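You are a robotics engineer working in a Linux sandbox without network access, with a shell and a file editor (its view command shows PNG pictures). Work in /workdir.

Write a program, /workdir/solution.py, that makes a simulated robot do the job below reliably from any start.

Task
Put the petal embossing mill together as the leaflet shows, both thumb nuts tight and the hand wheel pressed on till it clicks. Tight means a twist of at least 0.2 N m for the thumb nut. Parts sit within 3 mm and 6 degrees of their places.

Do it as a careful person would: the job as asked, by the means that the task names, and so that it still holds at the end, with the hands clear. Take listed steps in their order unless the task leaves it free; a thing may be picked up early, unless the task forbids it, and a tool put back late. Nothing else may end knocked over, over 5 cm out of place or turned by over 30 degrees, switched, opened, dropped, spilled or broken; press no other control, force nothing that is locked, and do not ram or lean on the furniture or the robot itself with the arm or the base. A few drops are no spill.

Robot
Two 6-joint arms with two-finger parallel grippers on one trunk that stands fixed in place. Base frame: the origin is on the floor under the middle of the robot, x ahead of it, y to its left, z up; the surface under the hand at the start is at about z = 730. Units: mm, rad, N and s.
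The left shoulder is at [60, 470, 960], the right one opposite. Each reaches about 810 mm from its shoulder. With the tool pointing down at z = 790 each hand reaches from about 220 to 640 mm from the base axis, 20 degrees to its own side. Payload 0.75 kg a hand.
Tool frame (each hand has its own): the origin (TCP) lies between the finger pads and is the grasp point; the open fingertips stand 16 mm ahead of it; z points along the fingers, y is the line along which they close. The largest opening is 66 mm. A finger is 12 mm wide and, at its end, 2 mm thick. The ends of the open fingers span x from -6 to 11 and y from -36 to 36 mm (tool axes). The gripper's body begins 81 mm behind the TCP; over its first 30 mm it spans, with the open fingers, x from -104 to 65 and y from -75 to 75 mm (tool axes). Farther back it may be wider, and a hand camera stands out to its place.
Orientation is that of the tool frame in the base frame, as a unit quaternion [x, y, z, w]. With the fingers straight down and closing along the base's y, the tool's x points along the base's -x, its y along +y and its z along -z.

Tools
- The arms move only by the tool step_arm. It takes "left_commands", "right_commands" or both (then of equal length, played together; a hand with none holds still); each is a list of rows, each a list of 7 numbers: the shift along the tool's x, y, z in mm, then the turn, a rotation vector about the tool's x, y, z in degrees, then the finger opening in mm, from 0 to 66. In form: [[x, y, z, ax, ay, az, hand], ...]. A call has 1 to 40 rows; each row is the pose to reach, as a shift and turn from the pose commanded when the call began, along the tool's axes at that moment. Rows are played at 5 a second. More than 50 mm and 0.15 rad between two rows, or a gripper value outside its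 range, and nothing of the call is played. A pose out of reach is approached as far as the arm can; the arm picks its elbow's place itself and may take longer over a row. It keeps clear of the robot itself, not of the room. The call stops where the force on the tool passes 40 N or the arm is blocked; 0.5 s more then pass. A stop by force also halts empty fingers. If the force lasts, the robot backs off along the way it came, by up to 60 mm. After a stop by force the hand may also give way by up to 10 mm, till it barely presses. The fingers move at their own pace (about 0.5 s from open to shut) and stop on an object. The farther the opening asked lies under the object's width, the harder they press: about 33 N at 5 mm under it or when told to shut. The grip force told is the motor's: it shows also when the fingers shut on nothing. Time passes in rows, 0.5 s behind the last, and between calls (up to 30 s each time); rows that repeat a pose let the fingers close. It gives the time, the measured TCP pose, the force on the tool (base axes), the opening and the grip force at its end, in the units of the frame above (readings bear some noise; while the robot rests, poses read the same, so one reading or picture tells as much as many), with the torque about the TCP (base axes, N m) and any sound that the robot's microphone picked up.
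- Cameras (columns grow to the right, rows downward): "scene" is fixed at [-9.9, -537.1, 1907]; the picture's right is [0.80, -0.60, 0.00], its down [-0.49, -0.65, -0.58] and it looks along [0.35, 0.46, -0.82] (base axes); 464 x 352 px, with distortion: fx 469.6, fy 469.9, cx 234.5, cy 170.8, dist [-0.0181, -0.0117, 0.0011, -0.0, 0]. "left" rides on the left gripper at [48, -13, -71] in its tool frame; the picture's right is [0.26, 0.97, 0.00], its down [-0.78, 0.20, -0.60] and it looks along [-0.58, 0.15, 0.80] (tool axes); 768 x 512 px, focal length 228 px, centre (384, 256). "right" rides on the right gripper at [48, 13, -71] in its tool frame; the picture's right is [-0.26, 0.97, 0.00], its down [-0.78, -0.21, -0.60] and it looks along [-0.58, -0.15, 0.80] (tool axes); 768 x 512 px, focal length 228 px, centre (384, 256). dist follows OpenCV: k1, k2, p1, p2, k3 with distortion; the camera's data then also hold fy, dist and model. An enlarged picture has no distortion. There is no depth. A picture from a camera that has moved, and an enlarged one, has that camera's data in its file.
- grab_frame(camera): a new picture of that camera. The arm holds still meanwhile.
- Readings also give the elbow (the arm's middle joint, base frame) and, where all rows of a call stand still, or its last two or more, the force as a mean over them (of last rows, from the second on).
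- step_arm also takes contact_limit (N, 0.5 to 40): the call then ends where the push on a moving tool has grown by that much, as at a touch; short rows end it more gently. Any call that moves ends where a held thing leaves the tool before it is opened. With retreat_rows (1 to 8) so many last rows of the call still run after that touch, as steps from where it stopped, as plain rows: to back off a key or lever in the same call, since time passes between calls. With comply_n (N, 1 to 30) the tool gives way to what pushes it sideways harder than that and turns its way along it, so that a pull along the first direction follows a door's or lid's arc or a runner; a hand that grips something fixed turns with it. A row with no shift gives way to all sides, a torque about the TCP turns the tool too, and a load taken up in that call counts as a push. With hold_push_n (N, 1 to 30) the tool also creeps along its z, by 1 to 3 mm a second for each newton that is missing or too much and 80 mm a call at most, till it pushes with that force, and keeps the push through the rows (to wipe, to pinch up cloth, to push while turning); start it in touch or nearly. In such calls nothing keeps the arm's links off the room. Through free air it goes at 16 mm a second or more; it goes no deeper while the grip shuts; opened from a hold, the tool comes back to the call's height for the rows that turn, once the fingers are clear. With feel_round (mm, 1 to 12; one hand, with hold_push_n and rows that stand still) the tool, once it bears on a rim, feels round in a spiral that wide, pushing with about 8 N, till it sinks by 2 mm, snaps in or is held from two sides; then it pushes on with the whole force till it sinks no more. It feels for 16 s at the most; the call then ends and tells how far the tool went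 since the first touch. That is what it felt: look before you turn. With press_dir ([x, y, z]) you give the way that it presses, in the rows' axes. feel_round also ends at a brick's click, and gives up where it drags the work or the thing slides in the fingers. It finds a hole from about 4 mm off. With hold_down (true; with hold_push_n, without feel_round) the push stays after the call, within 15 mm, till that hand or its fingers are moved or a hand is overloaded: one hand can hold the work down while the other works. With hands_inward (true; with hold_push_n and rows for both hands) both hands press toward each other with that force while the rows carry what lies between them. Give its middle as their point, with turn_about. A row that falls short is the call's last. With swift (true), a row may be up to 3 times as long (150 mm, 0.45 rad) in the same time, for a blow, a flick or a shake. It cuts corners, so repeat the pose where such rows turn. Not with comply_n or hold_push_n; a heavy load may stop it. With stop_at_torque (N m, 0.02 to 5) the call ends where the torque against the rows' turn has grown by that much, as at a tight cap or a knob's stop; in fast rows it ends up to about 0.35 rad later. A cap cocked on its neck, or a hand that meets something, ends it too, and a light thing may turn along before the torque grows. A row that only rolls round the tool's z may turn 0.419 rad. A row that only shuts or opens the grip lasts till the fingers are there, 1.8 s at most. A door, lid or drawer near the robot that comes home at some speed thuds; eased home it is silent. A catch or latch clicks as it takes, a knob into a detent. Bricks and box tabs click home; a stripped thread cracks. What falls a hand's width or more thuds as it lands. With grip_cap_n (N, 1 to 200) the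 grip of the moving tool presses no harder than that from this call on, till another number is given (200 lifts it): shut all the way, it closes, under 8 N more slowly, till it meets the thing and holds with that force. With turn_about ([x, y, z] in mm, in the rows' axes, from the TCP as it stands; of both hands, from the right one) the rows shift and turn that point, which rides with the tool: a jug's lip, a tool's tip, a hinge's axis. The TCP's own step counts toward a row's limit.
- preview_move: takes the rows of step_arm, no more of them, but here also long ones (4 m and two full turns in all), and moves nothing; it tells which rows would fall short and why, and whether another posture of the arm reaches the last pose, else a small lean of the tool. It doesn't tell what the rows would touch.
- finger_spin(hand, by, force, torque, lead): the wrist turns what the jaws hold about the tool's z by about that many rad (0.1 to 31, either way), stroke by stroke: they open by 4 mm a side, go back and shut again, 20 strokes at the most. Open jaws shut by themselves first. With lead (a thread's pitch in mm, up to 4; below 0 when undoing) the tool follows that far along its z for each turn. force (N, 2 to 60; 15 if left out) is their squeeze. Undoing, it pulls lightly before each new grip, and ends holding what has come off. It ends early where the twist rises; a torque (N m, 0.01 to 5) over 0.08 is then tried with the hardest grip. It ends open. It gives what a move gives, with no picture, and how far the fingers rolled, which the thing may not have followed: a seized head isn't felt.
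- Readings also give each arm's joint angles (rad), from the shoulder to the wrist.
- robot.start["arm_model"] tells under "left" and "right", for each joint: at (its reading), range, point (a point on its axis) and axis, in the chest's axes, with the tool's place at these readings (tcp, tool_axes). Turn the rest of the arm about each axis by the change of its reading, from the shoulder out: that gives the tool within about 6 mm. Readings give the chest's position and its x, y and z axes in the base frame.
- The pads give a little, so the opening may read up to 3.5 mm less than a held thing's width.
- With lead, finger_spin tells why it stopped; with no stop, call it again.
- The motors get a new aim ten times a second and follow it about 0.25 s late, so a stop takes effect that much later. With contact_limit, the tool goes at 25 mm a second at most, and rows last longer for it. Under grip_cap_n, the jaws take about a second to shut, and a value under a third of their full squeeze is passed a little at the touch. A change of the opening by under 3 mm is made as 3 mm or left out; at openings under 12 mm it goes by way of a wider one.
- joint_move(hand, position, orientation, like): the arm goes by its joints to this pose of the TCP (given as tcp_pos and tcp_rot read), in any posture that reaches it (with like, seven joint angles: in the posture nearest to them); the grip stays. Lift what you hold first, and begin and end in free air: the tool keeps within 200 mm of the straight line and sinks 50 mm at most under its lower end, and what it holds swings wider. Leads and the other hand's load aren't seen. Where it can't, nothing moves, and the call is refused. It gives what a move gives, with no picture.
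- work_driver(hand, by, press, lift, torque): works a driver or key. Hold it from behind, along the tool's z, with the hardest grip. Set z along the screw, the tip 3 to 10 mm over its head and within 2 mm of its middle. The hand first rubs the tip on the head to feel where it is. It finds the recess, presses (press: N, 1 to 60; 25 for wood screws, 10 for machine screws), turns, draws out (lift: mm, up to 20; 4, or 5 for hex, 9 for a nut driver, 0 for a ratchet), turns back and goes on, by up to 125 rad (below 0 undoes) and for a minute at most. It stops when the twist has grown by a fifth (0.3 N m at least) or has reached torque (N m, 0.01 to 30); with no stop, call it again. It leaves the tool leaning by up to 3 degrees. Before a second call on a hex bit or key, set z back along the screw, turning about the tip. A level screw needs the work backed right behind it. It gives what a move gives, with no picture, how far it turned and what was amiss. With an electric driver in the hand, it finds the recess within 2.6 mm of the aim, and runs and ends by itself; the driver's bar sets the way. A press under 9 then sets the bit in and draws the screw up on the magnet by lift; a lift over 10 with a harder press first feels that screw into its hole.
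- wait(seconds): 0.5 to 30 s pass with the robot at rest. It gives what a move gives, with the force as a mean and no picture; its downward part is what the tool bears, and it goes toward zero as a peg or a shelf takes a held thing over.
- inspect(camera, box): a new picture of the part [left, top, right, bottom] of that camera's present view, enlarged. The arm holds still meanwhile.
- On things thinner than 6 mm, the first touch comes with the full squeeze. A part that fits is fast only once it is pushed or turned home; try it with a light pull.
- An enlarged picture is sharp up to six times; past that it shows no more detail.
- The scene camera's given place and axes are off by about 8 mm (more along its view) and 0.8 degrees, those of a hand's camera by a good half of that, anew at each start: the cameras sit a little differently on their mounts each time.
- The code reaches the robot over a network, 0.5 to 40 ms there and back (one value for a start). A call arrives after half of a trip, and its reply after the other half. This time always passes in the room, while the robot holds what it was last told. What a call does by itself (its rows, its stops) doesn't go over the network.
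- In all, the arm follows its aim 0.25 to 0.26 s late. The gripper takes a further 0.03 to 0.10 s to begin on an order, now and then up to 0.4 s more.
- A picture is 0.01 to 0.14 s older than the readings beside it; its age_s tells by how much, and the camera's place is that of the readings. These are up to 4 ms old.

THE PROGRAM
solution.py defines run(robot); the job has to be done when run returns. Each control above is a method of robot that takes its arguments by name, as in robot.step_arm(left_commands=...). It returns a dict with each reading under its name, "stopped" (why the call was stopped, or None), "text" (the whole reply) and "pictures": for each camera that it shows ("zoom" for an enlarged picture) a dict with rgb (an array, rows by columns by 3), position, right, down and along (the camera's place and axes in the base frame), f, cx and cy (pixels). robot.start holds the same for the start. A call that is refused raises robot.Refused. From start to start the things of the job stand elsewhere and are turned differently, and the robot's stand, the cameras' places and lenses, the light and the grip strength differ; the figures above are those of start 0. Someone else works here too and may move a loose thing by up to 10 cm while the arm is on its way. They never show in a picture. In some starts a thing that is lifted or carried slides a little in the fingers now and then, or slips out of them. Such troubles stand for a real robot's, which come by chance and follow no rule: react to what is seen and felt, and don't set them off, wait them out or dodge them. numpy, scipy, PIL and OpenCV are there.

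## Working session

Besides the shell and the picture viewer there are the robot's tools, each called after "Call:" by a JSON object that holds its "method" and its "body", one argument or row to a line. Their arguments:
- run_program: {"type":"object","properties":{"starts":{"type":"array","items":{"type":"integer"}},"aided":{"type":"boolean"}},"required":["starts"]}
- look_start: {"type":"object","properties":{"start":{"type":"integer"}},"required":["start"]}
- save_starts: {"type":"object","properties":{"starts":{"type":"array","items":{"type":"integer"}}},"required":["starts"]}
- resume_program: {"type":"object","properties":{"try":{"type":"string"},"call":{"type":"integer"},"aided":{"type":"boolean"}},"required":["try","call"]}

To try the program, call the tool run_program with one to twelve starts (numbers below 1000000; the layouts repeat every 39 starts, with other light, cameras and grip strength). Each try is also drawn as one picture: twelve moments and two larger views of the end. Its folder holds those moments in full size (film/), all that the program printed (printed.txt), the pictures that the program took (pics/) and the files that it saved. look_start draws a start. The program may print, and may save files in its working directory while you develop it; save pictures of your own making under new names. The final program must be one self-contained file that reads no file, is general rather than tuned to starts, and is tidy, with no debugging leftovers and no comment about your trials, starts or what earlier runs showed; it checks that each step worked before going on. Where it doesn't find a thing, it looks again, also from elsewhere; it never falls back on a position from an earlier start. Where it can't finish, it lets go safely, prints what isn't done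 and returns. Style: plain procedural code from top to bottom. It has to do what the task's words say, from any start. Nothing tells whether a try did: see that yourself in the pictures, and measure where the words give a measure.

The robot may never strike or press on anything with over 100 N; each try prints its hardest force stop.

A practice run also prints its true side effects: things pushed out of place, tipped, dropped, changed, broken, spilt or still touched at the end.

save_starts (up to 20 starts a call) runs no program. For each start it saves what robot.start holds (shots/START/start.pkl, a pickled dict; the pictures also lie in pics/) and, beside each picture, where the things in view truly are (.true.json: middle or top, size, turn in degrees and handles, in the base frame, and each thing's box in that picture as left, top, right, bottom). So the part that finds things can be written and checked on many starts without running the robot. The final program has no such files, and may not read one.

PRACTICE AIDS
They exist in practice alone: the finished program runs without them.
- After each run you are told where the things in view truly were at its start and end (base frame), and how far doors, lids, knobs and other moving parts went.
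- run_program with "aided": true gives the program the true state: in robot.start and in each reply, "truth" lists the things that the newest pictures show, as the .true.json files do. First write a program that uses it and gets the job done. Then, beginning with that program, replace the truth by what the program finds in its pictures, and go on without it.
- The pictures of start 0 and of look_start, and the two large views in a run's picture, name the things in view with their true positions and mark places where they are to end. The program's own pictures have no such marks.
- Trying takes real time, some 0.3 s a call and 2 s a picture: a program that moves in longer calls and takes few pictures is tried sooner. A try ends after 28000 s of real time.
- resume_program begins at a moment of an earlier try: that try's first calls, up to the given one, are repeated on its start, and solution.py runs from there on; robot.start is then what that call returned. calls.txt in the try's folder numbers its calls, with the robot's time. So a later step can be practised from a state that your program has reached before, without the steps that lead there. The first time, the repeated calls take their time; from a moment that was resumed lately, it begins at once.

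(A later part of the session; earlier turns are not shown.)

Call:
{"method": "run_program", "body": {
  "starts": [195,196,198,199,213,214,218,223,224,225,229,232],
  "aided": true
}}

```text
start 195: the program ran to its end; ended at 1378 s after 1036 calls; force stops 0; side effects: none; picture: runs/041_start195/film.png
truly, at the start (base frame, mm): rubber roller middle [440.0, 310.0, 763.0], turned 104.0 degrees; brass vein roller middle [440.0, -260.0, 763.0], turned -170.0 degrees; bearing block middle [331.0, 202.0, 739.0], turned -74.0 degrees; pressure block middle [541.0, 391.0, 747.0], turned -86.0 degrees; bearing block middle [381.0, -34.0, 755.0], turned 42.0 degrees; pressure block middle [642.0, -72.0, 747.0], turned 106.0 degrees; bridge plate middle [620.0, 300.0, 753.0], turned -90.0 degrees; feed table middle [394.0, 43.0, 761.0], turned -158.0 degrees; thumb nut middle [521.0, 307.0, 746.0], turned 137.0 degrees; thumb nut middle [371.0, -276.0, 746.0], turned -31.0 degrees; hand wheel middle [600.0, -306.0, 773.0], turned 90.0 degrees; mill frame middle [546.0, 30.0, 806.0], turned -90.0 degrees; purple craft board middle [530.0, 30.0, 751.0], turned -90.0 degrees
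truly, at the end (base frame, mm): rubber roller middle [561.0, 20.0, 797.0], turned -2.0 degrees; brass vein roller middle [562.0, 28.0, 833.0], turned -1.0 degrees; bearing block middle [563.0, 90.0, 822.0], turned -91.0 degrees; pressure block middle [563.0, 90.0, 846.0], turned -91.0 degrees; bearing block middle [560.0, -34.0, 822.0], turned 89.0 degrees; pressure block middle [560.0, -34.0, 846.0], turned -91.0 degrees; bridge plate middle [560.0, 27.0, 859.0], turned -91.0 degrees; feed table middle [505.0, 29.0, 801.0], turned -92.0 degrees; thumb nut middle [582.0, 90.0, 870.0], turned -30.0 degrees; thumb nut middle [541.0, -33.0, 870.0], turned 101.0 degrees; hand wheel middle [558.0, -63.0, 797.0], turned -2.0 degrees
DONE

start 196: the program ran to its end; ended at 1293 s after 949 calls; force stops 0; side effects: none; picture: runs/041_start196/film.png
truly, at the start (base frame, mm): rubber roller middle [390.0, 360.0, 763.0], turned 126.0 degrees; brass vein roller middle [390.0, -210.0, 763.0], turned 177.0 degrees; bearing block middle [289.0, 15.0, 739.0], turned 122.0 degrees; pressure block middle [328.0, 298.0, 747.0], turned 21.0 degrees; bearing block middle [349.0, 140.0, 755.0], turned -121.0 degrees; pressure block middle [586.0, -309.0, 747.0], turned 21.0 degrees; bridge plate middle [570.0, 350.0, 753.0], turned -90.0 degrees; feed table middle [599.0, -128.0, 761.0], turned 30.0 degrees; thumb nut middle [462.0, 203.0, 746.0], turned -171.0 degrees; thumb nut middle [392.0, -61.0, 746.0], turned 126.0 degrees; hand wheel middle [550.0, -256.0, 773.0], turned 90.0 degrees; mill frame middle [496.0, 80.0, 806.0], turned -90.0 degrees; purple craft board middle [480.0, 80.0, 751.0], turned -90.0 degrees
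truly, at the end (base frame, mm): rubber roller middle [508.0, 74.0, 797.0], turned -1.0 degrees; brass vein roller middle [508.0, 83.0, 833.0], turned -1.0 degrees; bearing block middle [507.0, 21.0, 822.0], turned -91.0 degrees; pressure block middle [510.0, 144.0, 846.0], turned -91.0 degrees; bearing block middle [510.0, 144.0, 822.0], turned -91.0 degrees; pressure block middle [507.0, 21.0, 846.0], turned 89.0 degrees; bridge plate middle [508.0, 82.0, 859.0], turned 88.0 degrees; feed table middle [452.0, 84.0, 801.0], turned 88.0 degrees; thumb nut middle [529.0, 144.0, 870.0], turned 124.0 degrees; thumb nut middle [488.0, 21.0, 870.0], turned 102.0 degrees; hand wheel middle [506.0, -9.0, 797.0], turned -1.0 degrees; teal painting shirt middle [572.0, -679.0, 762.0], its own corners (two of the hem, then the upper outer ends) [[651.0, -675.0, 731.0], [579.0, -683.0, 731.0], [523.0, -581.0, 731.0], [627.0, -756.0, 731.0]], the middle of its top edge [488.0, -657.0, 735.0], 20% lying open
DONE

start 198: the program ran to its end; ended at 1117 s after 1045 calls; force stops 0; side effects: none; picture: runs/041_start198/film.png
truly, at the start (base frame, mm): rubber roller middle [390.0, 310.0, 763.0], turned 125.0 degrees; brass vein roller middle [390.0, -260.0, 763.0], turned 173.0 degrees; bearing block middle [296.0, 37.0, 751.0], turned -57.0 degrees; pressure block middle [437.0, 404.0, 747.0], turned -14.0 degrees; bearing block middle [540.0, -368.0, 755.0], turned -18.0 degrees; pressure block middle [623.0, -80.0, 747.0], turned 99.0 degrees; bridge plate middle [570.0, 300.0, 753.0], turned -90.0 degrees; feed table middle [477.0, -255.0, 761.0], turned 9.0 degrees; thumb nut middle [485.0, -163.0, 746.0], turned 176.0 degrees; thumb nut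 middle [465.0, 144.0, 746.0], turned -178.0 degrees; hand wheel middle [550.0, -306.0, 773.0], turned 90.0 degrees; mill frame middle [496.0, 30.0, 806.0], turned -90.0 degrees; purple craft board middle [480.0, 30.0, 751.0], turned -90.0 degrees
truly, at the end (base frame, mm): rubber roller middle [509.0, 21.0, 797.0], turned 0.0 degrees; brass vein roller middle [509.0, 29.0, 833.0], turned 0.0 degrees; bearing block middle [509.0, 92.0, 822.0], turned 90.0 degrees; pressure block middle [462.0, 228.0, 747.0], turned -120.0 degrees; bearing block middle [509.0, -33.0, 822.0], turned -90.0 degrees; pressure block middle [344.0, -91.0, 747.0], turned 31.0 degrees; bridge plate middle [570.0, 300.0, 753.0], turned -90.0 degrees; feed table middle [477.0, -255.0, 761.0], turned 9.0 degrees; thumb nut middle [485.0, -163.0, 746.0], turned 176.0 degrees; thumb nut middle [465.0, 144.0, 746.0], turned -178.0 degrees; hand wheel middle [550.0, -306.0, 773.0], turned 90.0 degrees; teal painting shirt middle [572.0, -729.0, 762.0], its own corners (two of the hem, then the upper outer ends) [[651.0, -725.0, 731.0], [579.0, -733.0, 731.0], [523.0, -631.0, 731.0], [627.0, -806.0, 731.0]], the middle of its top edge [488.0, -707.0, 735.0], 20% lying open
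GAVE UP no grasp brings the pressure block to its place

start 199: the program ran to its end; ended at 1349 s after 858 calls; force stops 0; side effects: none; picture: runs/041_start199/film.png
truly, at the start (base frame, mm): rubber roller middle [290.0, 460.0, 763.0], turned 140.0 degrees; brass vein roller middle [290.0, -110.0, 763.0], turned 179.0 degrees; bearing block middle [526.0, 237.0, 755.0], turned 0.0 degrees; pressure block middle [190.0, 175.0, 739.0], turned 139.0 degrees; bearing block middle [287.0, 191.0, 755.0], turned -123.0 degrees; pressure block middle [350.0, -114.0, 747.0], turned 93.0 degrees; bridge plate middle [470.0, 450.0, 753.0], turned -90.0 degrees; feed table middle [505.0, -59.0, 761.0], turned 178.0 degrees; thumb nut middle [366.0, 296.0, 746.0], turned -71.0 degrees; hand wheel middle [450.0, -156.0, 773.0], turned 90.0 degrees; mill frame middle [396.0, 180.0, 806.0], turned -90.0 degrees; purple craft board middle [380.0, 180.0, 751.0], turned -90.0 degrees; embossing mill leaflet middle [699.0, 97.0, 863.0], turned -97.0 degrees
truly, at the end (base frame, mm): rubber roller middle [408.0, 172.0, 797.0], turned 0.0 degrees; brass vein roller middle [409.0, 180.0, 833.0], turned 0.0 degrees; bearing block middle [409.0, 242.0, 822.0], turned 90.0 degrees; pressure block middle [409.0, 242.0, 846.0], turned 90.0 degrees; bearing block middle [409.0, 118.0, 822.0], turned 90.0 degrees; bridge plate middle [409.0, 179.0, 859.0], turned 90.0 degrees; feed table middle [353.0, 180.0, 801.0], turned 90.0 degrees; thumb nut middle [390.0, 118.0, 870.0], turned -92.0 degrees; thumb nut middle [428.0, 242.0, 870.0], turned 133.0 degrees; hand wheel middle [408.0, 89.0, 797.0], turned 180.0 degrees; teal painting shirt middle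 [472.0, -579.0, 762.0], its own corners (two of the hem, then the upper outer ends) [[551.0, -575.0, 731.0], [479.0, -583.0, 731.0], [423.0, -481.0, 731.0], [527.0, -656.0, 731.0]], the middle of its top edge [388.0, -557.0, 735.0], 20% lying open; mill frame middle [395.0, 180.0, 806.0], turned -90.0 degrees; purple craft board middle [380.0, 180.0, 751.0], turned -90.0 degrees
DONE

start 213: the program ran to its end; ended at 1300 s after 893 calls; force stops 0; side effects: none; picture: runs/041_start213/film.png
truly, at the start (base frame, mm): rubber roller middle [390.0, 360.0, 763.0], turned 127.0 degrees; brass vein roller middle [390.0, -210.0, 763.0], turned 179.0 degrees; bearing block middle [329.0, 118.0, 755.0], turned 142.0 degrees; pressure block middle [340.0, 50.0, 747.0], turned -54.0 degrees; bearing block middle [526.0, -21.0, 755.0], turned 76.0 degrees; pressure block middle [500.0, -205.0, 747.0], turned -168.0 degrees; bridge plate middle [570.0, 350.0, 753.0], turned -90.0 degrees; feed table middle [629.0, 57.0, 761.0], turned 71.0 degrees; thumb nut middle [299.0, 237.0, 740.0], turned 111.0 degrees; thumb nut middle [344.0, -19.0, 746.0], turned 47.0 degrees; hand wheel middle [550.0, -256.0, 773.0], turned 90.0 degrees; mill frame middle [496.0, 80.0, 806.0], turned -90.0 degrees; purple craft board middle [480.0, 80.0, 751.0], turned -90.0 degrees
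truly, at the end (base frame, mm): rubber roller middle [511.0, 71.0, 797.0], turned 1.0 degrees; brass vein roller middle [511.0, 79.0, 833.0], turned 1.0 degrees; bearing block middle [510.0, 141.0, 822.0], turned -89.0 degrees; pressure block middle [510.0, 141.0, 846.0], turned -89.0 degrees; bearing block middle [512.0, 17.0, 822.0], turned 91.0 degrees; bridge plate middle [511.0, 79.0, 859.0], turned 91.0 degrees; feed table middle [455.0, 78.0, 801.0], turned -89.0 degrees; thumb nut middle [529.0, 142.0, 870.0], turned 154.0 degrees; thumb nut middle [493.0, 17.0, 870.0], turned 33.0 degrees; hand wheel middle [512.0, -12.0, 797.0], turned 1.0 degrees; teal painting shirt middle [572.0, -679.0, 762.0], its own corners (two of the hem, then the upper outer ends) [[651.0, -675.0, 731.0], [579.0, -683.0, 731.0], [523.0, -581.0, 731.0], [627.0, -756.0, 731.0]], the middle of its top edge [488.0, -657.0, 735.0], 20% lying open
DONE

start 214: the program ran to its end; ended at 1147 s after 811 calls; force stops 0; side effects: none; picture: runs/041_start214/film.png
truly, at the start (base frame, mm): rubber roller middle [390.0, 460.0, 763.0], turned 119.0 degrees; brass vein roller middle [390.0, -110.0, 763.0], turned 175.0 degrees; bearing block middle [359.0, 231.0, 755.0], turned 23.0 degrees; pressure block middle [507.0, 424.0, 747.0], turned -77.0 degrees; bearing block middle [583.0, 297.0, 755.0], turned 128.0 degrees; pressure block middle [302.0, 143.0, 744.0], turned 98.0 degrees; bridge plate middle [570.0, 450.0, 753.0], turned -90.0 degrees; feed table middle [641.0, -165.0, 761.0], turned -94.0 degrees; thumb nut middle [336.0, 433.0, 746.0], turned -84.0 degrees; thumb nut middle [312.0, -62.0, 746.0], turned -17.0 degrees; hand wheel middle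 [550.0, -156.0, 773.0], turned 90.0 degrees; teal painting shirt middle [572.0, -579.0, 762.0], its own corners (two of the hem, then the upper outer ends) [[651.0, -575.0, 731.0], [579.0, -583.0, 731.0], [523.0, -481.0, 731.0], [627.0, -656.0, 731.0]], the middle of its top edge [488.0, -557.0, 735.0], 20% lying open; mill frame middle [496.0, 180.0, 806.0], turned -90.0 degrees; purple craft board middle [480.0, 180.0, 751.0], turned -90.0 degrees
truly, at the end (base frame, mm): rubber roller middle [508.0, 172.0, 797.0], turned 1.0 degrees; brass vein roller middle [508.0, 182.0, 833.0], turned -179.0 degrees; bearing block middle [509.0, 119.0, 822.0], turned 91.0 degrees; pressure block middle [507.0, 243.0, 846.0], turned -89.0 degrees; bearing block middle [507.0, 243.0, 822.0], turned 91.0 degrees; pressure block middle [509.0, 119.0, 846.0], turned -89.0 degrees; bridge plate middle [509.0, 181.0, 859.0], turned -89.0 degrees; feed table middle [452.0, 180.0, 801.0], turned 90.0 degrees; thumb nut middle [526.0, 243.0, 870.0], turned -132.0 degrees; thumb nut middle [490.0, 119.0, 870.0], turned -33.0 degrees; hand wheel middle [510.0, 90.0, 797.0], turned 1.0 degrees; teal painting shirt middle [572.0, -579.0, 762.0], its own corners (two of the hem, then the upper outer ends) [[651.0, -575.0, 731.0], [579.0, -583.0, 731.0], [523.0, -481.0, 731.0], [627.0, -656.0, 731.0]], the middle of its top edge [488.0, -557.0, 735.0], 20% lying open; mill frame middle [494.0, 181.0, 806.0], turned -89.0 degrees; purple craft board middle [480.0, 180.0, 751.0], turned -90.0 degrees
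DONE

start 218: the program ran to its end; ended at 1475 s after 1130 calls; force stops 0; side effects: none; picture: runs/041_start218/film.png
truly, at the start (base frame, mm): rubber roller middle [440.0, 310.0, 763.0], turned 139.0 degrees; brass vein roller middle [440.0, -260.0, 763.0], turned -178.0 degrees; bearing block middle [516.0, 339.0, 755.0], turned 52.0 degrees; pressure block middle [372.0, 157.0, 747.0], turned -58.0 degrees; bearing block middle [452.0, -136.0, 755.0], turned -134.0 degrees; pressure block middle [718.0, -290.0, 739.0], turned -50.0 degrees; bridge plate middle [620.0, 300.0, 753.0], turned -90.0 degrees; feed table middle [651.0, -87.0, 761.0], turned -3.0 degrees; thumb nut middle [353.0, 220.0, 742.0], turned -104.0 degrees; thumb nut middle [679.0, 95.0, 746.0], turned -93.0 degrees; hand wheel middle [600.0, -306.0, 773.0], turned 90.0 degrees; mill frame middle [546.0, 30.0, 806.0], turned -90.0 degrees; purple craft board middle [530.0, 30.0, 751.0], turned -90.0 degrees
truly, at the end (base frame, mm): rubber roller middle [556.0, 17.0, 797.0], turned -3.0 degrees; brass vein roller middle [556.0, 27.0, 833.0], turned -3.0 degrees; bearing block middle [560.0, 88.0, 822.0], turned 87.0 degrees; pressure block middle [560.0, 88.0, 846.0], turned 87.0 degrees; bearing block middle [553.0, -36.0, 822.0], turned 87.0 degrees; pressure block middle [553.0, -36.0, 846.0], turned -93.0 degrees; bridge plate middle [557.0, 25.0, 859.0], turned -93.0 degrees; feed table middle [501.0, 29.0, 801.0], turned 87.0 degrees; thumb nut middle [579.0, 87.0, 870.0], turned 12.0 degrees; thumb nut middle [535.0, -35.0, 870.0], turned -110.0 degrees; hand wheel middle [552.0, -65.0, 797.0], turned -3.0 degrees
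DONE

start 223: the program ran to its end; ended at 1976 s after 1162 calls; force stops 2, the hardest at 40 N; side effects: none; picture: runs/041_start223/film.png
truly, at the start (base frame, mm): rubber roller middle [390.0, 361.0, 763.0], turned 135.0 degrees; brass vein roller middle [390.0, -210.0, 763.0], turned 177.0 degrees; bearing block middle [289.0, 348.0, 739.0], turned -86.0 degrees; pressure block middle [634.0, 350.0, 747.0], turned 115.0 degrees; bearing block middle [339.0, -202.0, 755.0], turned -111.0 degrees; pressure block middle [594.0, 20.0, 747.0], turned 5.0 degrees; bridge plate middle [570.0, 350.0, 753.0], turned -90.0 degrees; feed table middle [527.0, -84.0, 761.0], turned 88.0 degrees; thumb nut middle [587.0, 217.0, 746.0], turned -29.0 degrees; thumb nut middle [497.0, -174.0, 746.0], turned 122.0 degrees; hand wheel middle [550.0, -256.0, 773.0], turned 90.0 degrees; mill frame middle [496.0, 80.0, 806.0], turned -90.0 degrees; purple craft board middle [480.0, 80.0, 751.0], turned -90.0 degrees
truly, at the end (base frame, mm): rubber roller middle [512.0, 71.0, 797.0], turned -1.0 degrees; brass vein roller middle [513.0, 80.0, 833.0], turned -1.0 degrees; bearing block middle [514.0, 142.0, 822.0], turned -91.0 degrees; pressure block middle [514.0, 142.0, 846.0], turned 89.0 degrees; bearing block middle [511.0, 18.0, 822.0], turned -91.0 degrees; bridge plate middle [512.0, 79.0, 859.0], turned 89.0 degrees; feed table middle [456.0, 81.0, 801.0], turned -91.0 degrees; thumb nut middle [532.0, 142.0, 870.0], turned -57.0 degrees; thumb nut middle [492.0, 18.0, 870.0], turned 153.0 degrees; hand wheel middle [510.0, -12.0, 797.0], turned -1.0 degrees; teal painting shirt middle [572.0, -679.0, 762.0], its own corners (two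 of the hem, then the upper outer ends) [[651.0, -674.0, 731.0], [579.0, -683.0, 731.0], [523.0, -581.0, 731.0], [627.0, -756.0, 731.0]], the middle of its top edge [488.0, -657.0, 735.0], 20% lying open
DONE

start 224: the program ran to its end; ended at 1565 s after 1028 calls; force stops 0; side effects: none; picture: runs/041_start224/film.png
truly, at the start (base frame, mm): rubber roller middle [390.0, 361.0, 763.0], turned 114.0 degrees; brass vein roller middle [390.0, -210.0, 763.0], turned 174.0 degrees; bearing block middle [534.0, 218.0, 755.0], turned 17.0 degrees; pressure block middle [361.0, 129.0, 747.0], turned 154.0 degrees; bearing block middle [313.0, 11.0, 755.0], turned -39.0 degrees; pressure block middle [287.0, -137.0, 739.0], turned -20.0 degrees; bridge plate middle [570.0, 350.0, 753.0], turned -90.0 degrees; feed table middle [556.0, -91.0, 761.0], turned 38.0 degrees; thumb nut middle [402.0, 205.0, 746.0], turned -105.0 degrees; thumb nut middle [317.0, -204.0, 746.0], turned 150.0 degrees; hand wheel middle [550.0, -256.0, 773.0], turned 90.0 degrees; mill frame middle [496.0, 80.0, 806.0], turned -90.0 degrees; purple craft board middle [480.0, 80.0, 751.0], turned -90.0 degrees
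truly, at the end (base frame, mm): rubber roller middle [510.0, 71.0, 797.0], turned 0.0 degrees; brass vein roller middle [510.0, 79.0, 833.0], turned 0.0 degrees; bearing block middle [510.0, 141.0, 822.0], turned 90.0 degrees; pressure block middle [510.0, 141.0, 846.0], turned 90.0 degrees; bearing block middle [511.0, 17.0, 822.0], turned 90.0 degrees; bridge plate middle [510.0, 80.0, 859.0], turned 90.0 degrees; feed table middle [454.0, 79.0, 801.0], turned 90.0 degrees; thumb nut middle [529.0, 142.0, 870.0], turned -134.0 degrees; thumb nut middle [492.0, 18.0, 870.0], turned -88.0 degrees; hand wheel middle [511.0, -12.0, 797.0], turned 0.0 degrees; teal painting shirt middle [572.0, -679.0, 762.0], its own corners (two of the hem, then the upper outer ends) [[651.0, -674.0, 731.0], [579.0, -683.0, 731.0], [523.0, -581.0, 731.0], [627.0, -756.0, 731.0]], the middle of its top edge [488.0, -657.0, 735.0], 20% lying open
DONE

start 225: the program ran to its end; ended at 1493 s after 1043 calls; force stops 0; side effects: none; picture: runs/041_start225/film.png
truly, at the start (base frame, mm): rubber roller middle [440.0, 310.0, 763.0], turned 127.0 degrees; brass vein roller middle [440.0, -260.0, 763.0], turned 177.0 degrees; bearing block middle [373.0, 141.0, 755.0], turned -99.0 degrees; pressure block middle [440.0, 76.0, 747.0], turned -31.0 degrees; bearing block middle [687.0, -279.0, 755.0], turned -78.0 degrees; pressure block middle [486.0, -300.0, 747.0], turned 46.0 degrees; bridge plate middle [620.0, 300.0, 753.0], turned -90.0 degrees; feed table middle [660.0, 61.0, 761.0], turned 57.0 degrees; thumb nut middle [366.0, -45.0, 746.0], turned 56.0 degrees; thumb nut middle [570.0, -126.0, 746.0], turned -96.0 degrees; hand wheel middle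 [600.0, -306.0, 773.0], turned 90.0 degrees; mill frame middle [546.0, 30.0, 806.0], turned -90.0 degrees; purple craft board middle [530.0, 30.0, 751.0], turned -90.0 degrees
truly, at the end (base frame, mm): rubber roller middle [559.0, 19.0, 797.0], turned -2.0 degrees; brass vein roller middle [559.0, 27.0, 833.0], turned -1.0 degrees; bearing block middle [561.0, 90.0, 822.0], turned 89.0 degrees; bearing block middle [558.0, -34.0, 822.0], turned -91.0 degrees; pressure block middle [558.0, -34.0, 846.0], turned -91.0 degrees; bridge plate middle [559.0, 27.0, 859.0], turned -91.0 degrees; feed table middle [504.0, 30.0, 801.0], turned -92.0 degrees; thumb nut middle [580.0, 89.0, 870.0], turned 47.0 degrees; thumb nut middle [539.0, -34.0, 870.0], turned -107.0 degrees; hand wheel middle [557.0, -64.0, 797.0], turned -2.0 degrees
DONE

start 229: the program ran to its end; ended at 1232 s after 781 calls; force stops 0; side effects: none; picture: runs/041_start229/film.png
truly, at the start (base frame, mm): rubber roller middle [290.0, 461.0, 763.0], turned 133.0 degrees; brass vein roller middle [290.0, -110.0, 763.0], turned -179.0 degrees; bearing block middle [351.0, 517.0, 755.0], turned -25.0 degrees; pressure block middle [227.0, 541.0, 747.0], turned 146.0 degrees; bearing block middle [218.0, 33.0, 755.0], turned -110.0 degrees; pressure block middle [247.0, -148.0, 747.0], turned 161.0 degrees; bridge plate middle [470.0, 450.0, 753.0], turned -90.0 degrees; feed table middle [515.0, 27.0, 761.0], turned -16.0 degrees; thumb nut middle [524.0, 234.0, 746.0], turned -158.0 degrees; thumb nut middle [257.0, 162.0, 746.0], turned -47.0 degrees; hand wheel middle [450.0, -156.0, 773.0], turned 90.0 degrees; mill frame middle [396.0, 180.0, 806.0], turned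 -90.0 degrees; purple craft board middle [380.0, 180.0, 751.0], turned -90.0 degrees; embossing mill leaflet middle [701.0, 280.0, 863.0], turned -89.0 degrees
truly, at the end (base frame, mm): rubber roller middle [406.0, 173.0, 797.0], turned 1.0 degrees; bearing block middle [406.0, 244.0, 822.0], turned -89.0 degrees; bearing block middle [407.0, 120.0, 822.0], turned 90.0 degrees; bridge plate middle [406.0, 181.0, 859.0], turned -90.0 degrees; feed table middle [350.0, 181.0, 801.0], turned 90.0 degrees; thumb nut middle [425.0, 244.0, 870.0], turned 155.0 degrees; thumb nut middle [388.0, 119.0, 870.0], turned 13.0 degrees; hand wheel middle [407.0, 90.0, 797.0], turned 1.0 degrees; teal painting shirt middle [472.0, -579.0, 762.0], its own corners (two of the hem, then the upper outer ends) [[551.0, -574.0, 731.0], [479.0, -583.0, 731.0], [423.0, -481.0, 731.0], [527.0, -656.0, 731.0]], the middle of its top edge [388.0, -557.0, 735.0], 20% lying open; mill frame middle [392.0, 182.0, 806.0], turned -89.0 degrees; purple craft board middle [380.0, 180.0, 751.0], turned -90.0 degrees; embossing mill leaflet middle [701.0, 280.0, 863.0], turned -89.0 degrees
DONE

start 232: the program ran to its end; ended at 1520 s after 1044 calls; force stops 0; side effects: none; picture: runs/041_start232/film.png
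truly, at the start (base frame, mm): rubber roller middle [440.0, 410.0, 763.0], turned 113.0 degrees; brass vein roller middle [440.0, -160.0, 763.0], turned 168.0 degrees; bearing block middle [648.0, 255.0, 755.0], turned -75.0 degrees; pressure block middle [343.0, 394.0, 739.0], turned 158.0 degrees; bearing block middle [365.0, -221.0, 755.0], turned -62.0 degrees; pressure block middle [370.0, -119.0, 747.0], turned 134.0 degrees; bridge plate middle [620.0, 400.0, 753.0], turned -90.0 degrees; feed table middle [546.0, -120.0, 761.0], turned -180.0 degrees; thumb nut middle [351.0, 324.0, 741.0], turned 73.0 degrees; thumb nut middle [373.0, -48.0, 746.0], turned -51.0 degrees; hand wheel middle [600.0, -206.0, 773.0], turned 90.0 degrees; mill frame middle [546.0, 130.0, 806.0], turned -90.0 degrees; purple craft board middle [530.0, 130.0, 751.0], turned -90.0 degrees
truly, at the end (base frame, mm): rubber roller middle [561.0, 121.0, 797.0], turned 1.0 degrees; brass vein roller middle [562.0, 129.0, 833.0], turned 1.0 degrees; bearing block middle [561.0, 192.0, 822.0], turned 91.0 degrees; pressure block middle [561.0, 192.0, 846.0], turned 91.0 degrees; bearing block middle [562.0, 68.0, 822.0], turned 91.0 degrees; pressure block middle [563.0, 68.0, 846.0], turned -89.0 degrees; bridge plate middle [562.0, 129.0, 859.0], turned -89.0 degrees; feed table middle [506.0, 129.0, 801.0], turned -90.0 degrees; thumb nut middle [579.0, 192.0, 870.0], turned 140.0 degrees; thumb nut middle [543.0, 68.0, 870.0], turned -75.0 degrees; hand wheel middle [562.0, 39.0, 797.0], turned 1.0 degrees; teal painting shirt middle [622.0, -629.0, 762.0], its own corners (two of the hem, then the upper outer ends) [[701.0, -625.0, 731.0], [629.0, -633.0, 731.0], [573.0, -531.0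, 731.0], [677.0, -706.0, 731.0]], the middle of its top edge [538.0, -607.0, 735.0], 20% lying open
DONE
```

```bash
cd /workdir; ls runs | tail -15; wc -l runs/041_start198/log.txt; cut -c1-220 runs/041_start198/log.txt | tail -120
```

```text
038_start163
039_start172
040_start169
041_start195
041_start196
041_start198
041_start199
041_start213
041_start214
041_start218
041_start223
041_start224
041_start225
041_start229
041_start232
1105 runs/041_start198/log.txt
[ 995.4  1946]  gripped 17.80 of 19.10 30.20
[ 997.1  1951]   show 207 v240 grip 0.76
[ 997.1  1951]  grip 0.76 True [ 0.78  0.41 -2.31] [ 0.06 -0.23 -0.07] opening 17.80
[ 997.1  1951]   off pinch 1.02
[ 997.1  1953] relay plan 98.35 [461.13 225.84 738.52] up [-0.  0.  1.]
[1000.1  1959]   show 208 v242 grip 0.77
[1000.1  1959]  grip 0.77 True [ 0.01 -0.01 -0.01] [-0.01  0.01 -0.03] opening 17.80
[1003.8  1965]    arrive [-0.28  0.49 -1.54] [-0.06  0.21  0.21]
[1004.5  1966]    advance [-0.   -0.   -4.67] miss [-1.23  0.93 -1.69] [0.06 0.38 0.25] force [-8.8  5.1  4.5]
[1005.2  1967]    advance [-0.   -0.   -4.67] miss [-1.9   1.98 -3.3 ] [0.3  0.58 0.2 ] force [-4.5  2.3  5.1]
[1008.5  1973] direct pressure block ('left', np.float64(1.4382061625526927)) seat [1.39  inf]
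[1008.5  1973] pick plan left 1.44 rough False width 19.10 tool z [-0.21  0.13 -0.97] x [-0.84  0.49  0.25] q [ 0.53  0.88  1.22  0.02  1.31 -0.07]
[1010.3  1976]   show 209 v243 again 0.82 0.82
[1010.3  1976]    settle [511, 226] [np.float64(0.78), np.float64(0.52)]
[1010.3  1976]  seen again [-0.22  0.06 -3.52] [ 0.43  0.42 -0.15]
[1012.0  1979]   show 210 v244 again 0.81 0.81
[1012.0  1979]    settle [945] [np.float64(0.74)]
[1012.0  1979]  seen again [ 0.04 -0.08 -0.07] [-0.08 -0.01  0.01]
[1013.7  1982]    arrive [ 0.98 -0.24  0.9 ] [-0.02 -0.16 -0.06]
[1014.4  1982]    advance [-1.32  0.79 -5.8 ] miss [ 1.35 -0.15  1.56] [-0.05 -0.24 -0.03] force [ 3.6 -2.4  4.6]
[1015.2  1984]    advance [-1.32  0.79 -5.8 ] miss [ 1.03 -0.01  1.48] [ 0.01 -0.22 -0.08] force [ 5.8 -2.   6.5]
[1016.8  1986]    arrive [ 0.   -0.15  0.6 ] [ 0.1  -0.    0.02]
[1017.5  1987]    advance [-1.32  0.79 -5.8 ] miss [ 0.91 -0.09  1.01] [ 0.05 -0.07 -0.05] force [ 3.7 -2.   4.9]
[1018.2  1988]    advance [-1.32  0.79 -5.8 ] miss [ 0.89 -0.02  1.41] [ 0.07 -0.03 -0.04] force [ 3.8 -2.9  4. ]
[1019.4  1990]  gripped 17.80 of 19.10 29.90
[1021.1  1995]   show 211 v245 grip 0.76
[1021.1  1995]  grip 0.76 True [ 1.12  0.43 -2.51] [ 0.08 -0.1  -0.02] opening 17.80
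[1021.1  1995]   off pinch 0.99
[1021.1  1996] relay plan 101.37 [461.13 225.84 738.52] up [-0.  0.  1.]
[1023.7  2003]   show 212 v247 grip 0.77
[1023.7  2003]  grip 0.77 True [-0.    0.01 -0.01] [-0.01  0.   -0.04] opening 17.80
[1027.4  2009]    arrive [-0.34 -0.22 -0.93] [-0.1   0.05  0.12]
[1028.1  2010]    advance [-0.   -0.   -4.67] miss [-0.5   0.04 -0.94] [-0.1   0.02  0.13] force [-15.    9.3   5.2]
[1028.8  2012]    advance [-0.   -0.   -4.67] miss [-1.06  1.58 -2.21] [0.13 0.32 0.2 ] force [-10.3   7.6   6.2]
[1032.1  2018] direct pressure block ('left', np.float64(1.4663672702938513)) seat [1.39  inf]
[1032.1  2018] pick plan left 1.47 rough False width 19.10 tool z [-0.22  0.13 -0.97] x [-0.84  0.49  0.25] q [ 0.53  0.88  1.22  0.02  1.31 -0.07]
[1033.4  2020]   show 213 v248 again 0.83 0.83
[1033.4  2021]    settle [520, 240] [np.float64(0.78), np.float64(0.52)]
[1033.4  2021]  seen again [ 0.05 -0.12 -2.31] [ 0.23  0.2  -0.16]
[1035.1  2024]   show 214 v249 again 0.81 0.81
[1035.1  2024]    settle [933] [np.float64(0.73)]
[1035.1  2024]  seen again [-0.05 -0.   -0.42] [-0.08  0.03 -0.01]
[1036.8  2026]    arrive [0.63 0.12 0.54] [ 0.05 -0.24  0.29]
[1037.5  2027]    advance [-1.33  0.79 -5.8 ] miss [1.39 0.23 1.66] [ 0.   -0.32  0.35] force [ 3.5 -1.8  4.3]
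[1038.2  2027]    advance [-1.33  0.79 -5.8 ] miss [0.98 0.49 1.3 ] [ 0.01 -0.3   0.35] force [ 4.5 -2.6  7.7]
[1039.4  2030]  gripped 17.80 of 19.10 29.50
[1041.1  2035]   show 215 v250 grip 0.76
[1041.1  2035]  grip 0.76 True [ 0.75  0.41 -2.96] [ 0.12 -0.28 -0.31] opening 17.80
[1041.1  2035]   off pinch 1.10
[1041.1  2036] relay plan 104.49 [461.13 225.84 738.52] up [-0.  0.  1.]
[1043.6  2043]   show 216 v252 grip 0.77
[1043.6  2043]  grip 0.77 True [ 0.  0. -0.] [0.   0.04 0.  ] opening 17.80
[1047.3  2049]    arrive [-0.88  0.76 -0.62] [-0.05  0.32  0.1 ]
[1048.0  2051]    advance [-0.   -0.   -4.67] miss [-1.3   1.1  -1.36] [0.01 0.35 0.21] force [-8.7  5.4  4.6]
[1048.7  2052]    advance [-0.   -0.   -4.67] miss [-2.75  1.94 -2.87] [0.27 0.79 0.21] force [ 2.9 -1.2  3.7]
[1052.0  2062] direct pressure block ('left', np.float64(1.438576753455807)) seat [1.39  inf]
[1052.0  2062] pick plan left 1.44 rough False width 19.10 tool z [-0.21  0.13 -0.97] x [-0.84  0.49  0.24] q [ 0.53  0.88  1.22  0.02  1.3  -0.07]
[1053.8  2066]   show 217 v253 again 0.84 0.84
[1053.8  2066]    settle [525, 238] [np.float64(0.79), np.float64(0.52)]
[1053.8  2066]  seen again [-0.01 -0.52 -2.98] [ 0.41  0.61 -0.18]
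[1055.5  2071]   show 218 v254 again 0.81 0.81
[1055.5  2071]    settle [931] [np.float64(0.73)]
[1055.5  2071]  seen again [ 0.    0.11 -0.38] [-0.07  0.04 -0.03]
[1057.2  2074]    arrive [ 0.57 -0.4   0.23] [ 0.06 -0.24 -0.09]
[1057.9  2075]    advance [-1.32  0.79 -5.8 ] miss [ 0.04 -0.21  0.82] [ 0.11 -0.15 -0.09] force [ 4.6 -2.8  4.6]
[1058.7  2076]    advance [-1.32  0.79 -5.8 ] miss [ 0.72 -0.43  0.83] [ 0.05 -0.26 -0.08] force [ 4.  -1.6  5.1]
[1059.8  2079]  gripped 17.80 of 19.10 29.70
[1061.5  2085]   show 219 v255 grip 0.76
[1061.5  2085]  grip 0.76 True [ 1.37  0.41 -2.78] [-0.48 -0.02 -0.08] opening 17.80
[1061.5  2085]   off pinch 1.53
[1061.5  2087] relay plan 107.46 [461.13 225.84 738.52] up [-0.  0.  1.]
[1064.2  2096]   show 220 v257 grip 0.76
[1064.2  2096]  grip 0.76 True [-0.02  0.01  0.01] [-0.    0.06 -0.03] opening 17.80
[1067.9  2103]    arrive [ 0.72 -0.2   0.27] [ 0.06 -0.28  0.01]
[1068.7  2105]    advance [-0.   -0.   -4.67] miss [-0.08  0.43  0.66] [ 0.06 -0.29  0.02] force [-15.    9.6   4.1]
[1069.4  2108]    advance [-0.   -0.   -4.67] miss [-0.68  1.01 -2.32] [ 0.18 -0.17  0.14] force [-16.5   8.8   9.3]
[1072.6  2115] direct pressure block ('left', np.float64(1.4643659720250095)) seat [1.39  inf]
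[1072.6  2115] pick plan left 1.46 rough False width 19.10 tool z [-0.23  0.13 -0.97] x [-0.83  0.49  0.26] q [ 0.53  0.88  1.22  0.03  1.32 -0.07]
[1074.0  2120]   show 221 v258 again 0.84 0.84
[1074.0  2120]    settle [513, 221] [np.float64(0.78), np.float64(0.51)]
[1074.0  2120]  seen again [ 0.2  -0.07 -2.56] [ 0.19 -0.5  -0.14]
[1075.6  2124]   show 222 v259 again 0.81 0.81
[1075.6  2124]    settle [728] [np.float64(0.66)]
[1075.6  2124]  seen again [0.09 0.04 0.28] [ 0.01 -0.01 -0.  ]
[1077.3  2128]    arrive [0.19 0.04 0.5 ] [-0.1   0.23  0.02]
[1078.1  2129]    advance [-1.31  0.79 -5.8 ] miss [0.53 0.05 0.33] [-0.25 -0.03  0.04] force [ 4.6 -2.5  4.9]
[1078.8  2130]    advance [-1.31  0.79 -5.8 ] miss [-0.42  0.45  0.54] [-0.2   0.06  0.03] force [ 4.1 -1.7  4.3]
[1079.9  2133]  gripped 17.80 of 19.10 29.70
[1081.7  2139]   show 223 v260 grip 0.76
[1081.7  2139]  grip 0.76 True [ 0.49  0.44 -1.84] [-0.07 -0.1  -0.15] opening 17.80
[1081.7  2139]   off pinch 0.70
[1081.7  2140] relay plan 110.11 [461.13 225.84 738.52] up [-0.  0.  1.]
[1084.0  2148]   show 224 v262 grip 0.77
[1084.0  2148]  grip 0.77 True [-0.01 -0.    0.02] [ 0.02  0.06 -0.02] opening 17.80
[1087.7  2155]    arrive [-0.52 -0.32 -0.64] [ 0.19 -0.15 -0.08]
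[1088.4  2156]    advance [-0.   -0.   -4.67] miss [-0.44  0.43  0.42] [ 0.1  -0.05 -0.01] force [-14.2   8.9   3.8]
[1089.2  2158]    advance [-0.   -0.   -4.67] miss [-1.34  1.38 -1.81] [0.24 0.3  0.09] force [-7.7  4.8  5.7]
[1089.9  2160]    advance [-0.   -0.   -4.67] miss [-1.66  1.52 -6.36] [0.29 0.39 0.09] force [-2.2  1.2 13.9]
[1093.1  2166] direct pressure block ('left', np.float64(1.5122240088533043)) seat [1.39  inf]
[1093.1  2166] pick plan left 1.51 rough False width 19.10 tool z [-0.22  0.12 -0.97] x [-0.84  0.49  0.25] q [ 0.53  0.88  1.22  0.03  1.31 -0.07]
[1094.4  2169]   show 225 v263 again 0.84 0.84
[1094.4  2169]    settle [506, 214] [np.float64(0.77), np.float64(0.51)]
[1094.4  2169]  seen again [ 0.31  0.23 -1.9 ] [ 0.37  0.17 -0.09]
[1096.1  2172]   show 226 v264 again 0.82 0.82
[1096.1  2172]    settle [550] [np.float64(0.6)]
[1096.1  2172]  seen again [-0.1  -0.12 -0.17] [-0.02  0.02 -0.01]
[1097.8  2174]    arrive [ 0.06  0.66 -0.06] [-0.02 -0.07 -0.15]
[1098.6  2175]    advance [-1.32  0.79 -5.8 ] miss [0.08 0.79 0.75] [-0.06 -0.16 -0.13] force [ 4.5 -2.4  3.8]
[1099.3  2176]    advance [-1.32  0.79 -5.8 ] miss [0.98 0.34 0.31] [-0.07 -0.18 -0.12] force [ 4.3 -1.9  4.5]
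[1100.4  2179]  gripped 17.80 of 19.10 30.10
[1102.1  2184]   show 227 v265 grip 0.76
[1102.1  2184]  grip 0.76 True [ 0.68  0.43 -2.24] [ 0.09 -0.23 -0.15] opening 17.80
[1102.1  2184]   off pinch 0.65
[1102.1  2185] relay plan 113.08 [461.13 225.84 738.52] up [-0.  0.  1.]
[1104.5  2192]   show 228 v267 grip 0.78
[1104.5  2192]  grip 0.78 True [0.   0.01 0.  ] [ 0.    0.   -0.03] opening 17.80
[1108.2  2199]    arrive [-0.83 -0.59 -0.68] [ 0.03  0.17 -0.09]
[1109.0  2200]    advance [-0.   -0.   -4.67] miss [-0.59  1.17 -0.35] [0.1  0.31 0.12] force [-10.5   6.6   4.5]
[1109.7  2202]    advance [-0.   -0.   -4.67] miss [-1.02  1.38 -2.03] [0.18 0.44 0.11] force [-0.5  1.7  7.8]
[1112.9  2207] GAVE UP no grasp brings the pressure block to its place
```

```bash
cd /workdir; cat /tmp/tot.py; python3 /tmp/tot.py 2>&1 | tail -40; wc -l src/*.py
```

```text
import re,glob,ast,sys,numpy as np
for f in sorted(glob.glob('/workdir/runs/*/log.txt')):
    txt=open(f).read()
    if 'truth [' not in txt: continue
    for part in txt.split(' strokes ')[1:]:
        part=part.split('CHECKPOINT')[0]
        tr=[ast.literal_eval(m[1]) for m in re.finditer(r'truth (\[.*\])',part)]
        if len(tr)<5: continue
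        top=max([t for t in tr[0] if t[0]=='thumb'],key=lambda t:t[1][2])
        ys=[];zs=[];fr=[]
        for row in tr:
            n=[t for t in row if t[0]=='thumb' and np.linalg.norm(np.subtract(t[1][:2],top[1][:2]))<25]
            F=[t[2] for t in row if t[0]=='mill ']
            if n: ys.append(n[0][2]); zs.append(n[0][1][2]); fr.append(F[0] if F else np.nan)
        d=-(np.diff(ys)-20)%360-20
        print(f.split('/')[3],'z',zs[0],zs[1],zs[-1],'first',d[:3],'last',d[-5:],'total',d.sum(),'frame',fr[0],fr[-1])
018_start7 z 876.0 876.0 870.0 first [120. 112. 123.] last [121. 107. 124.  44.   0.] total 2201.0 frame -90.0 -91.0
018_start7 z 876.0 876.0 870.0 first [117.  93. 104.] last [103. 108. 104.  87.   1.] total 2188.0 frame -91.0 -90.0
040_start169 z 876.0 876.0 870.0 first [89. 91. 89.] last [92. 92. 18.  2.  0.] total 2191.0 frame -90.0 -90.0
041_start195 z 876.0 876.0 870.0 first [61. 86. 79.] last [75. 78. 30.  2.  2.] total 2197.0 frame -90.0 -91.0
041_start195 z 876.0 876.0 870.0 first [74. 76. 74.] last [1. 1. 0. 0. 0.] total 2199.0 frame -91.0 -91.0
041_start196 z 876.0 876.0 870.0 first [102. 104. 110.] last [103.  96.   1.  11.   0.] total 2201.0 frame -90.0 -88.0
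041_start196 z 876.0 876.0 870.0 first [89. 88. 87.] last [90. 90. 45. 10.  3.] total 2201.0 frame -88.0 -91.0
041_start199 z 876.0 876.0 870.0 first [179. 179. 180.] last [179. 180.  34.   6.   1.] total 2198.0 frame -90.0 -89.0
041_start199 z 876.0 876.0 870.0 first [182. 180. 180.] last [180. 180.  21.   3.   2.] total 2188.0 frame -89.0 -90.0
041_start213 z 876.0 876.0 870.0 first [105. 106. 103.] last [106. 105.  89.   0.   6.] total 2194.0 frame -90.0 -90.0
041_start213 z 876.0 876.0 870.0 first [90. 89. 90.] last [90. 90. 27.  2.  6.] total 2194.0 frame -90.0 -89.0
041_start214 z 876.0 876.0 870.0 first [180. 181. 180.] last [180. 180.  26.   8.   0.] total 2195.0 frame -90.0 -89.0
041_start214 z 876.0 876.0 870.0 first [127. 134. 135.] last [136. 134.  35.   6.   1.] total 2192.0 frame -89.0 -89.0
041_start218 z 876.0 876.0 870.0 first [75. 75. 74.] last [76. 32.  2.  0.  0.] total 2199.0 frame -90.0 -90.0
041_start218 z 876.0 876.0 870.0 first [62. 59. 59.] last [61. 62. 44.  3. 12.] total 2203.0 frame -90.0 -93.0
041_start223 z 876.0 876.0 870.0 first [103. 108. 104.] last [103. 106.  41.   7.   5.] total 2198.0 frame -87.0 -91.0
041_start223 z 876.0 876.0 870.0 first [77. 90. 89.] last [91. 90. 40.  7.  2.] total 2195.0 frame -91.0 -91.0
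041_start224 z 876.0 876.0 870.0 first [106. 103. 106.] last [103.  86.   5.   4.   6.] total 2199.0 frame -90.0 -90.0
041_start224 z 876.0 876.0 870.0 first [91. 90. 90.] last [90. 90. 15.  1.  6.] total 2202.0 frame -90.0 -90.0
041_start225 z 876.0 876.0 870.0 first [76. 63. 86.] last [90. 90. 35.  1.  0.] total 2197.0 frame -90.0 -90.0
041_start225 z 876.0 876.0 870.0 first [90. 90. 89.] last [90. 90. 29.  8.  2.] total 2198.0 frame -90.0 -92.0
041_start229 z 876.0 876.0 870.0 first [180. 180. 180.] last [180. 179.  29.   7.   3.] total 2196.0 frame -90.0 -88.0
041_start229 z 876.0 876.0 870.0 first [179. 179. 180.] last [180. 180.  51.   5.   1.] total 2196.0 frame -88.0 -89.0
041_start232 z 876.0 876.0 870.0 first [119. 120. 121.] last [123. 119.  40.   6.   1.] total 2194.0 frame -90.0 -90.0
041_start232 z 876.0 876.0 870.0 first [89. 90. 90.] last [1. 1. 0. 0. 0.] total 2195.0 frame -90.0 -89.0
   153 src/a_geom.py
   260 src/b_models.py
   187 src/c_vision.py
   312 src/d_motion.py
   431 src/e_world.py
   276 src/f_plan.py
   437 src/g_steps.py
   123 src/h_finish.py
    55 src/y_debug.py
    40 src/z_exp10.py
    26 src/z_exp11.py
    45 src/z_exp12.py
    61 src/z_exp13.py
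    38 src/z_exp4.py
    41 src/z_exp5.py
    39 src/z_exp6.py
    65 src/z_exp7.py
    45 src/z_exp8.py
    26 src/z_exp9.py
    16 src/z_final.py
    23 src/z_test1.py
    23 src/z_test2.py
    23 src/z_test3.py
  2745 total
```

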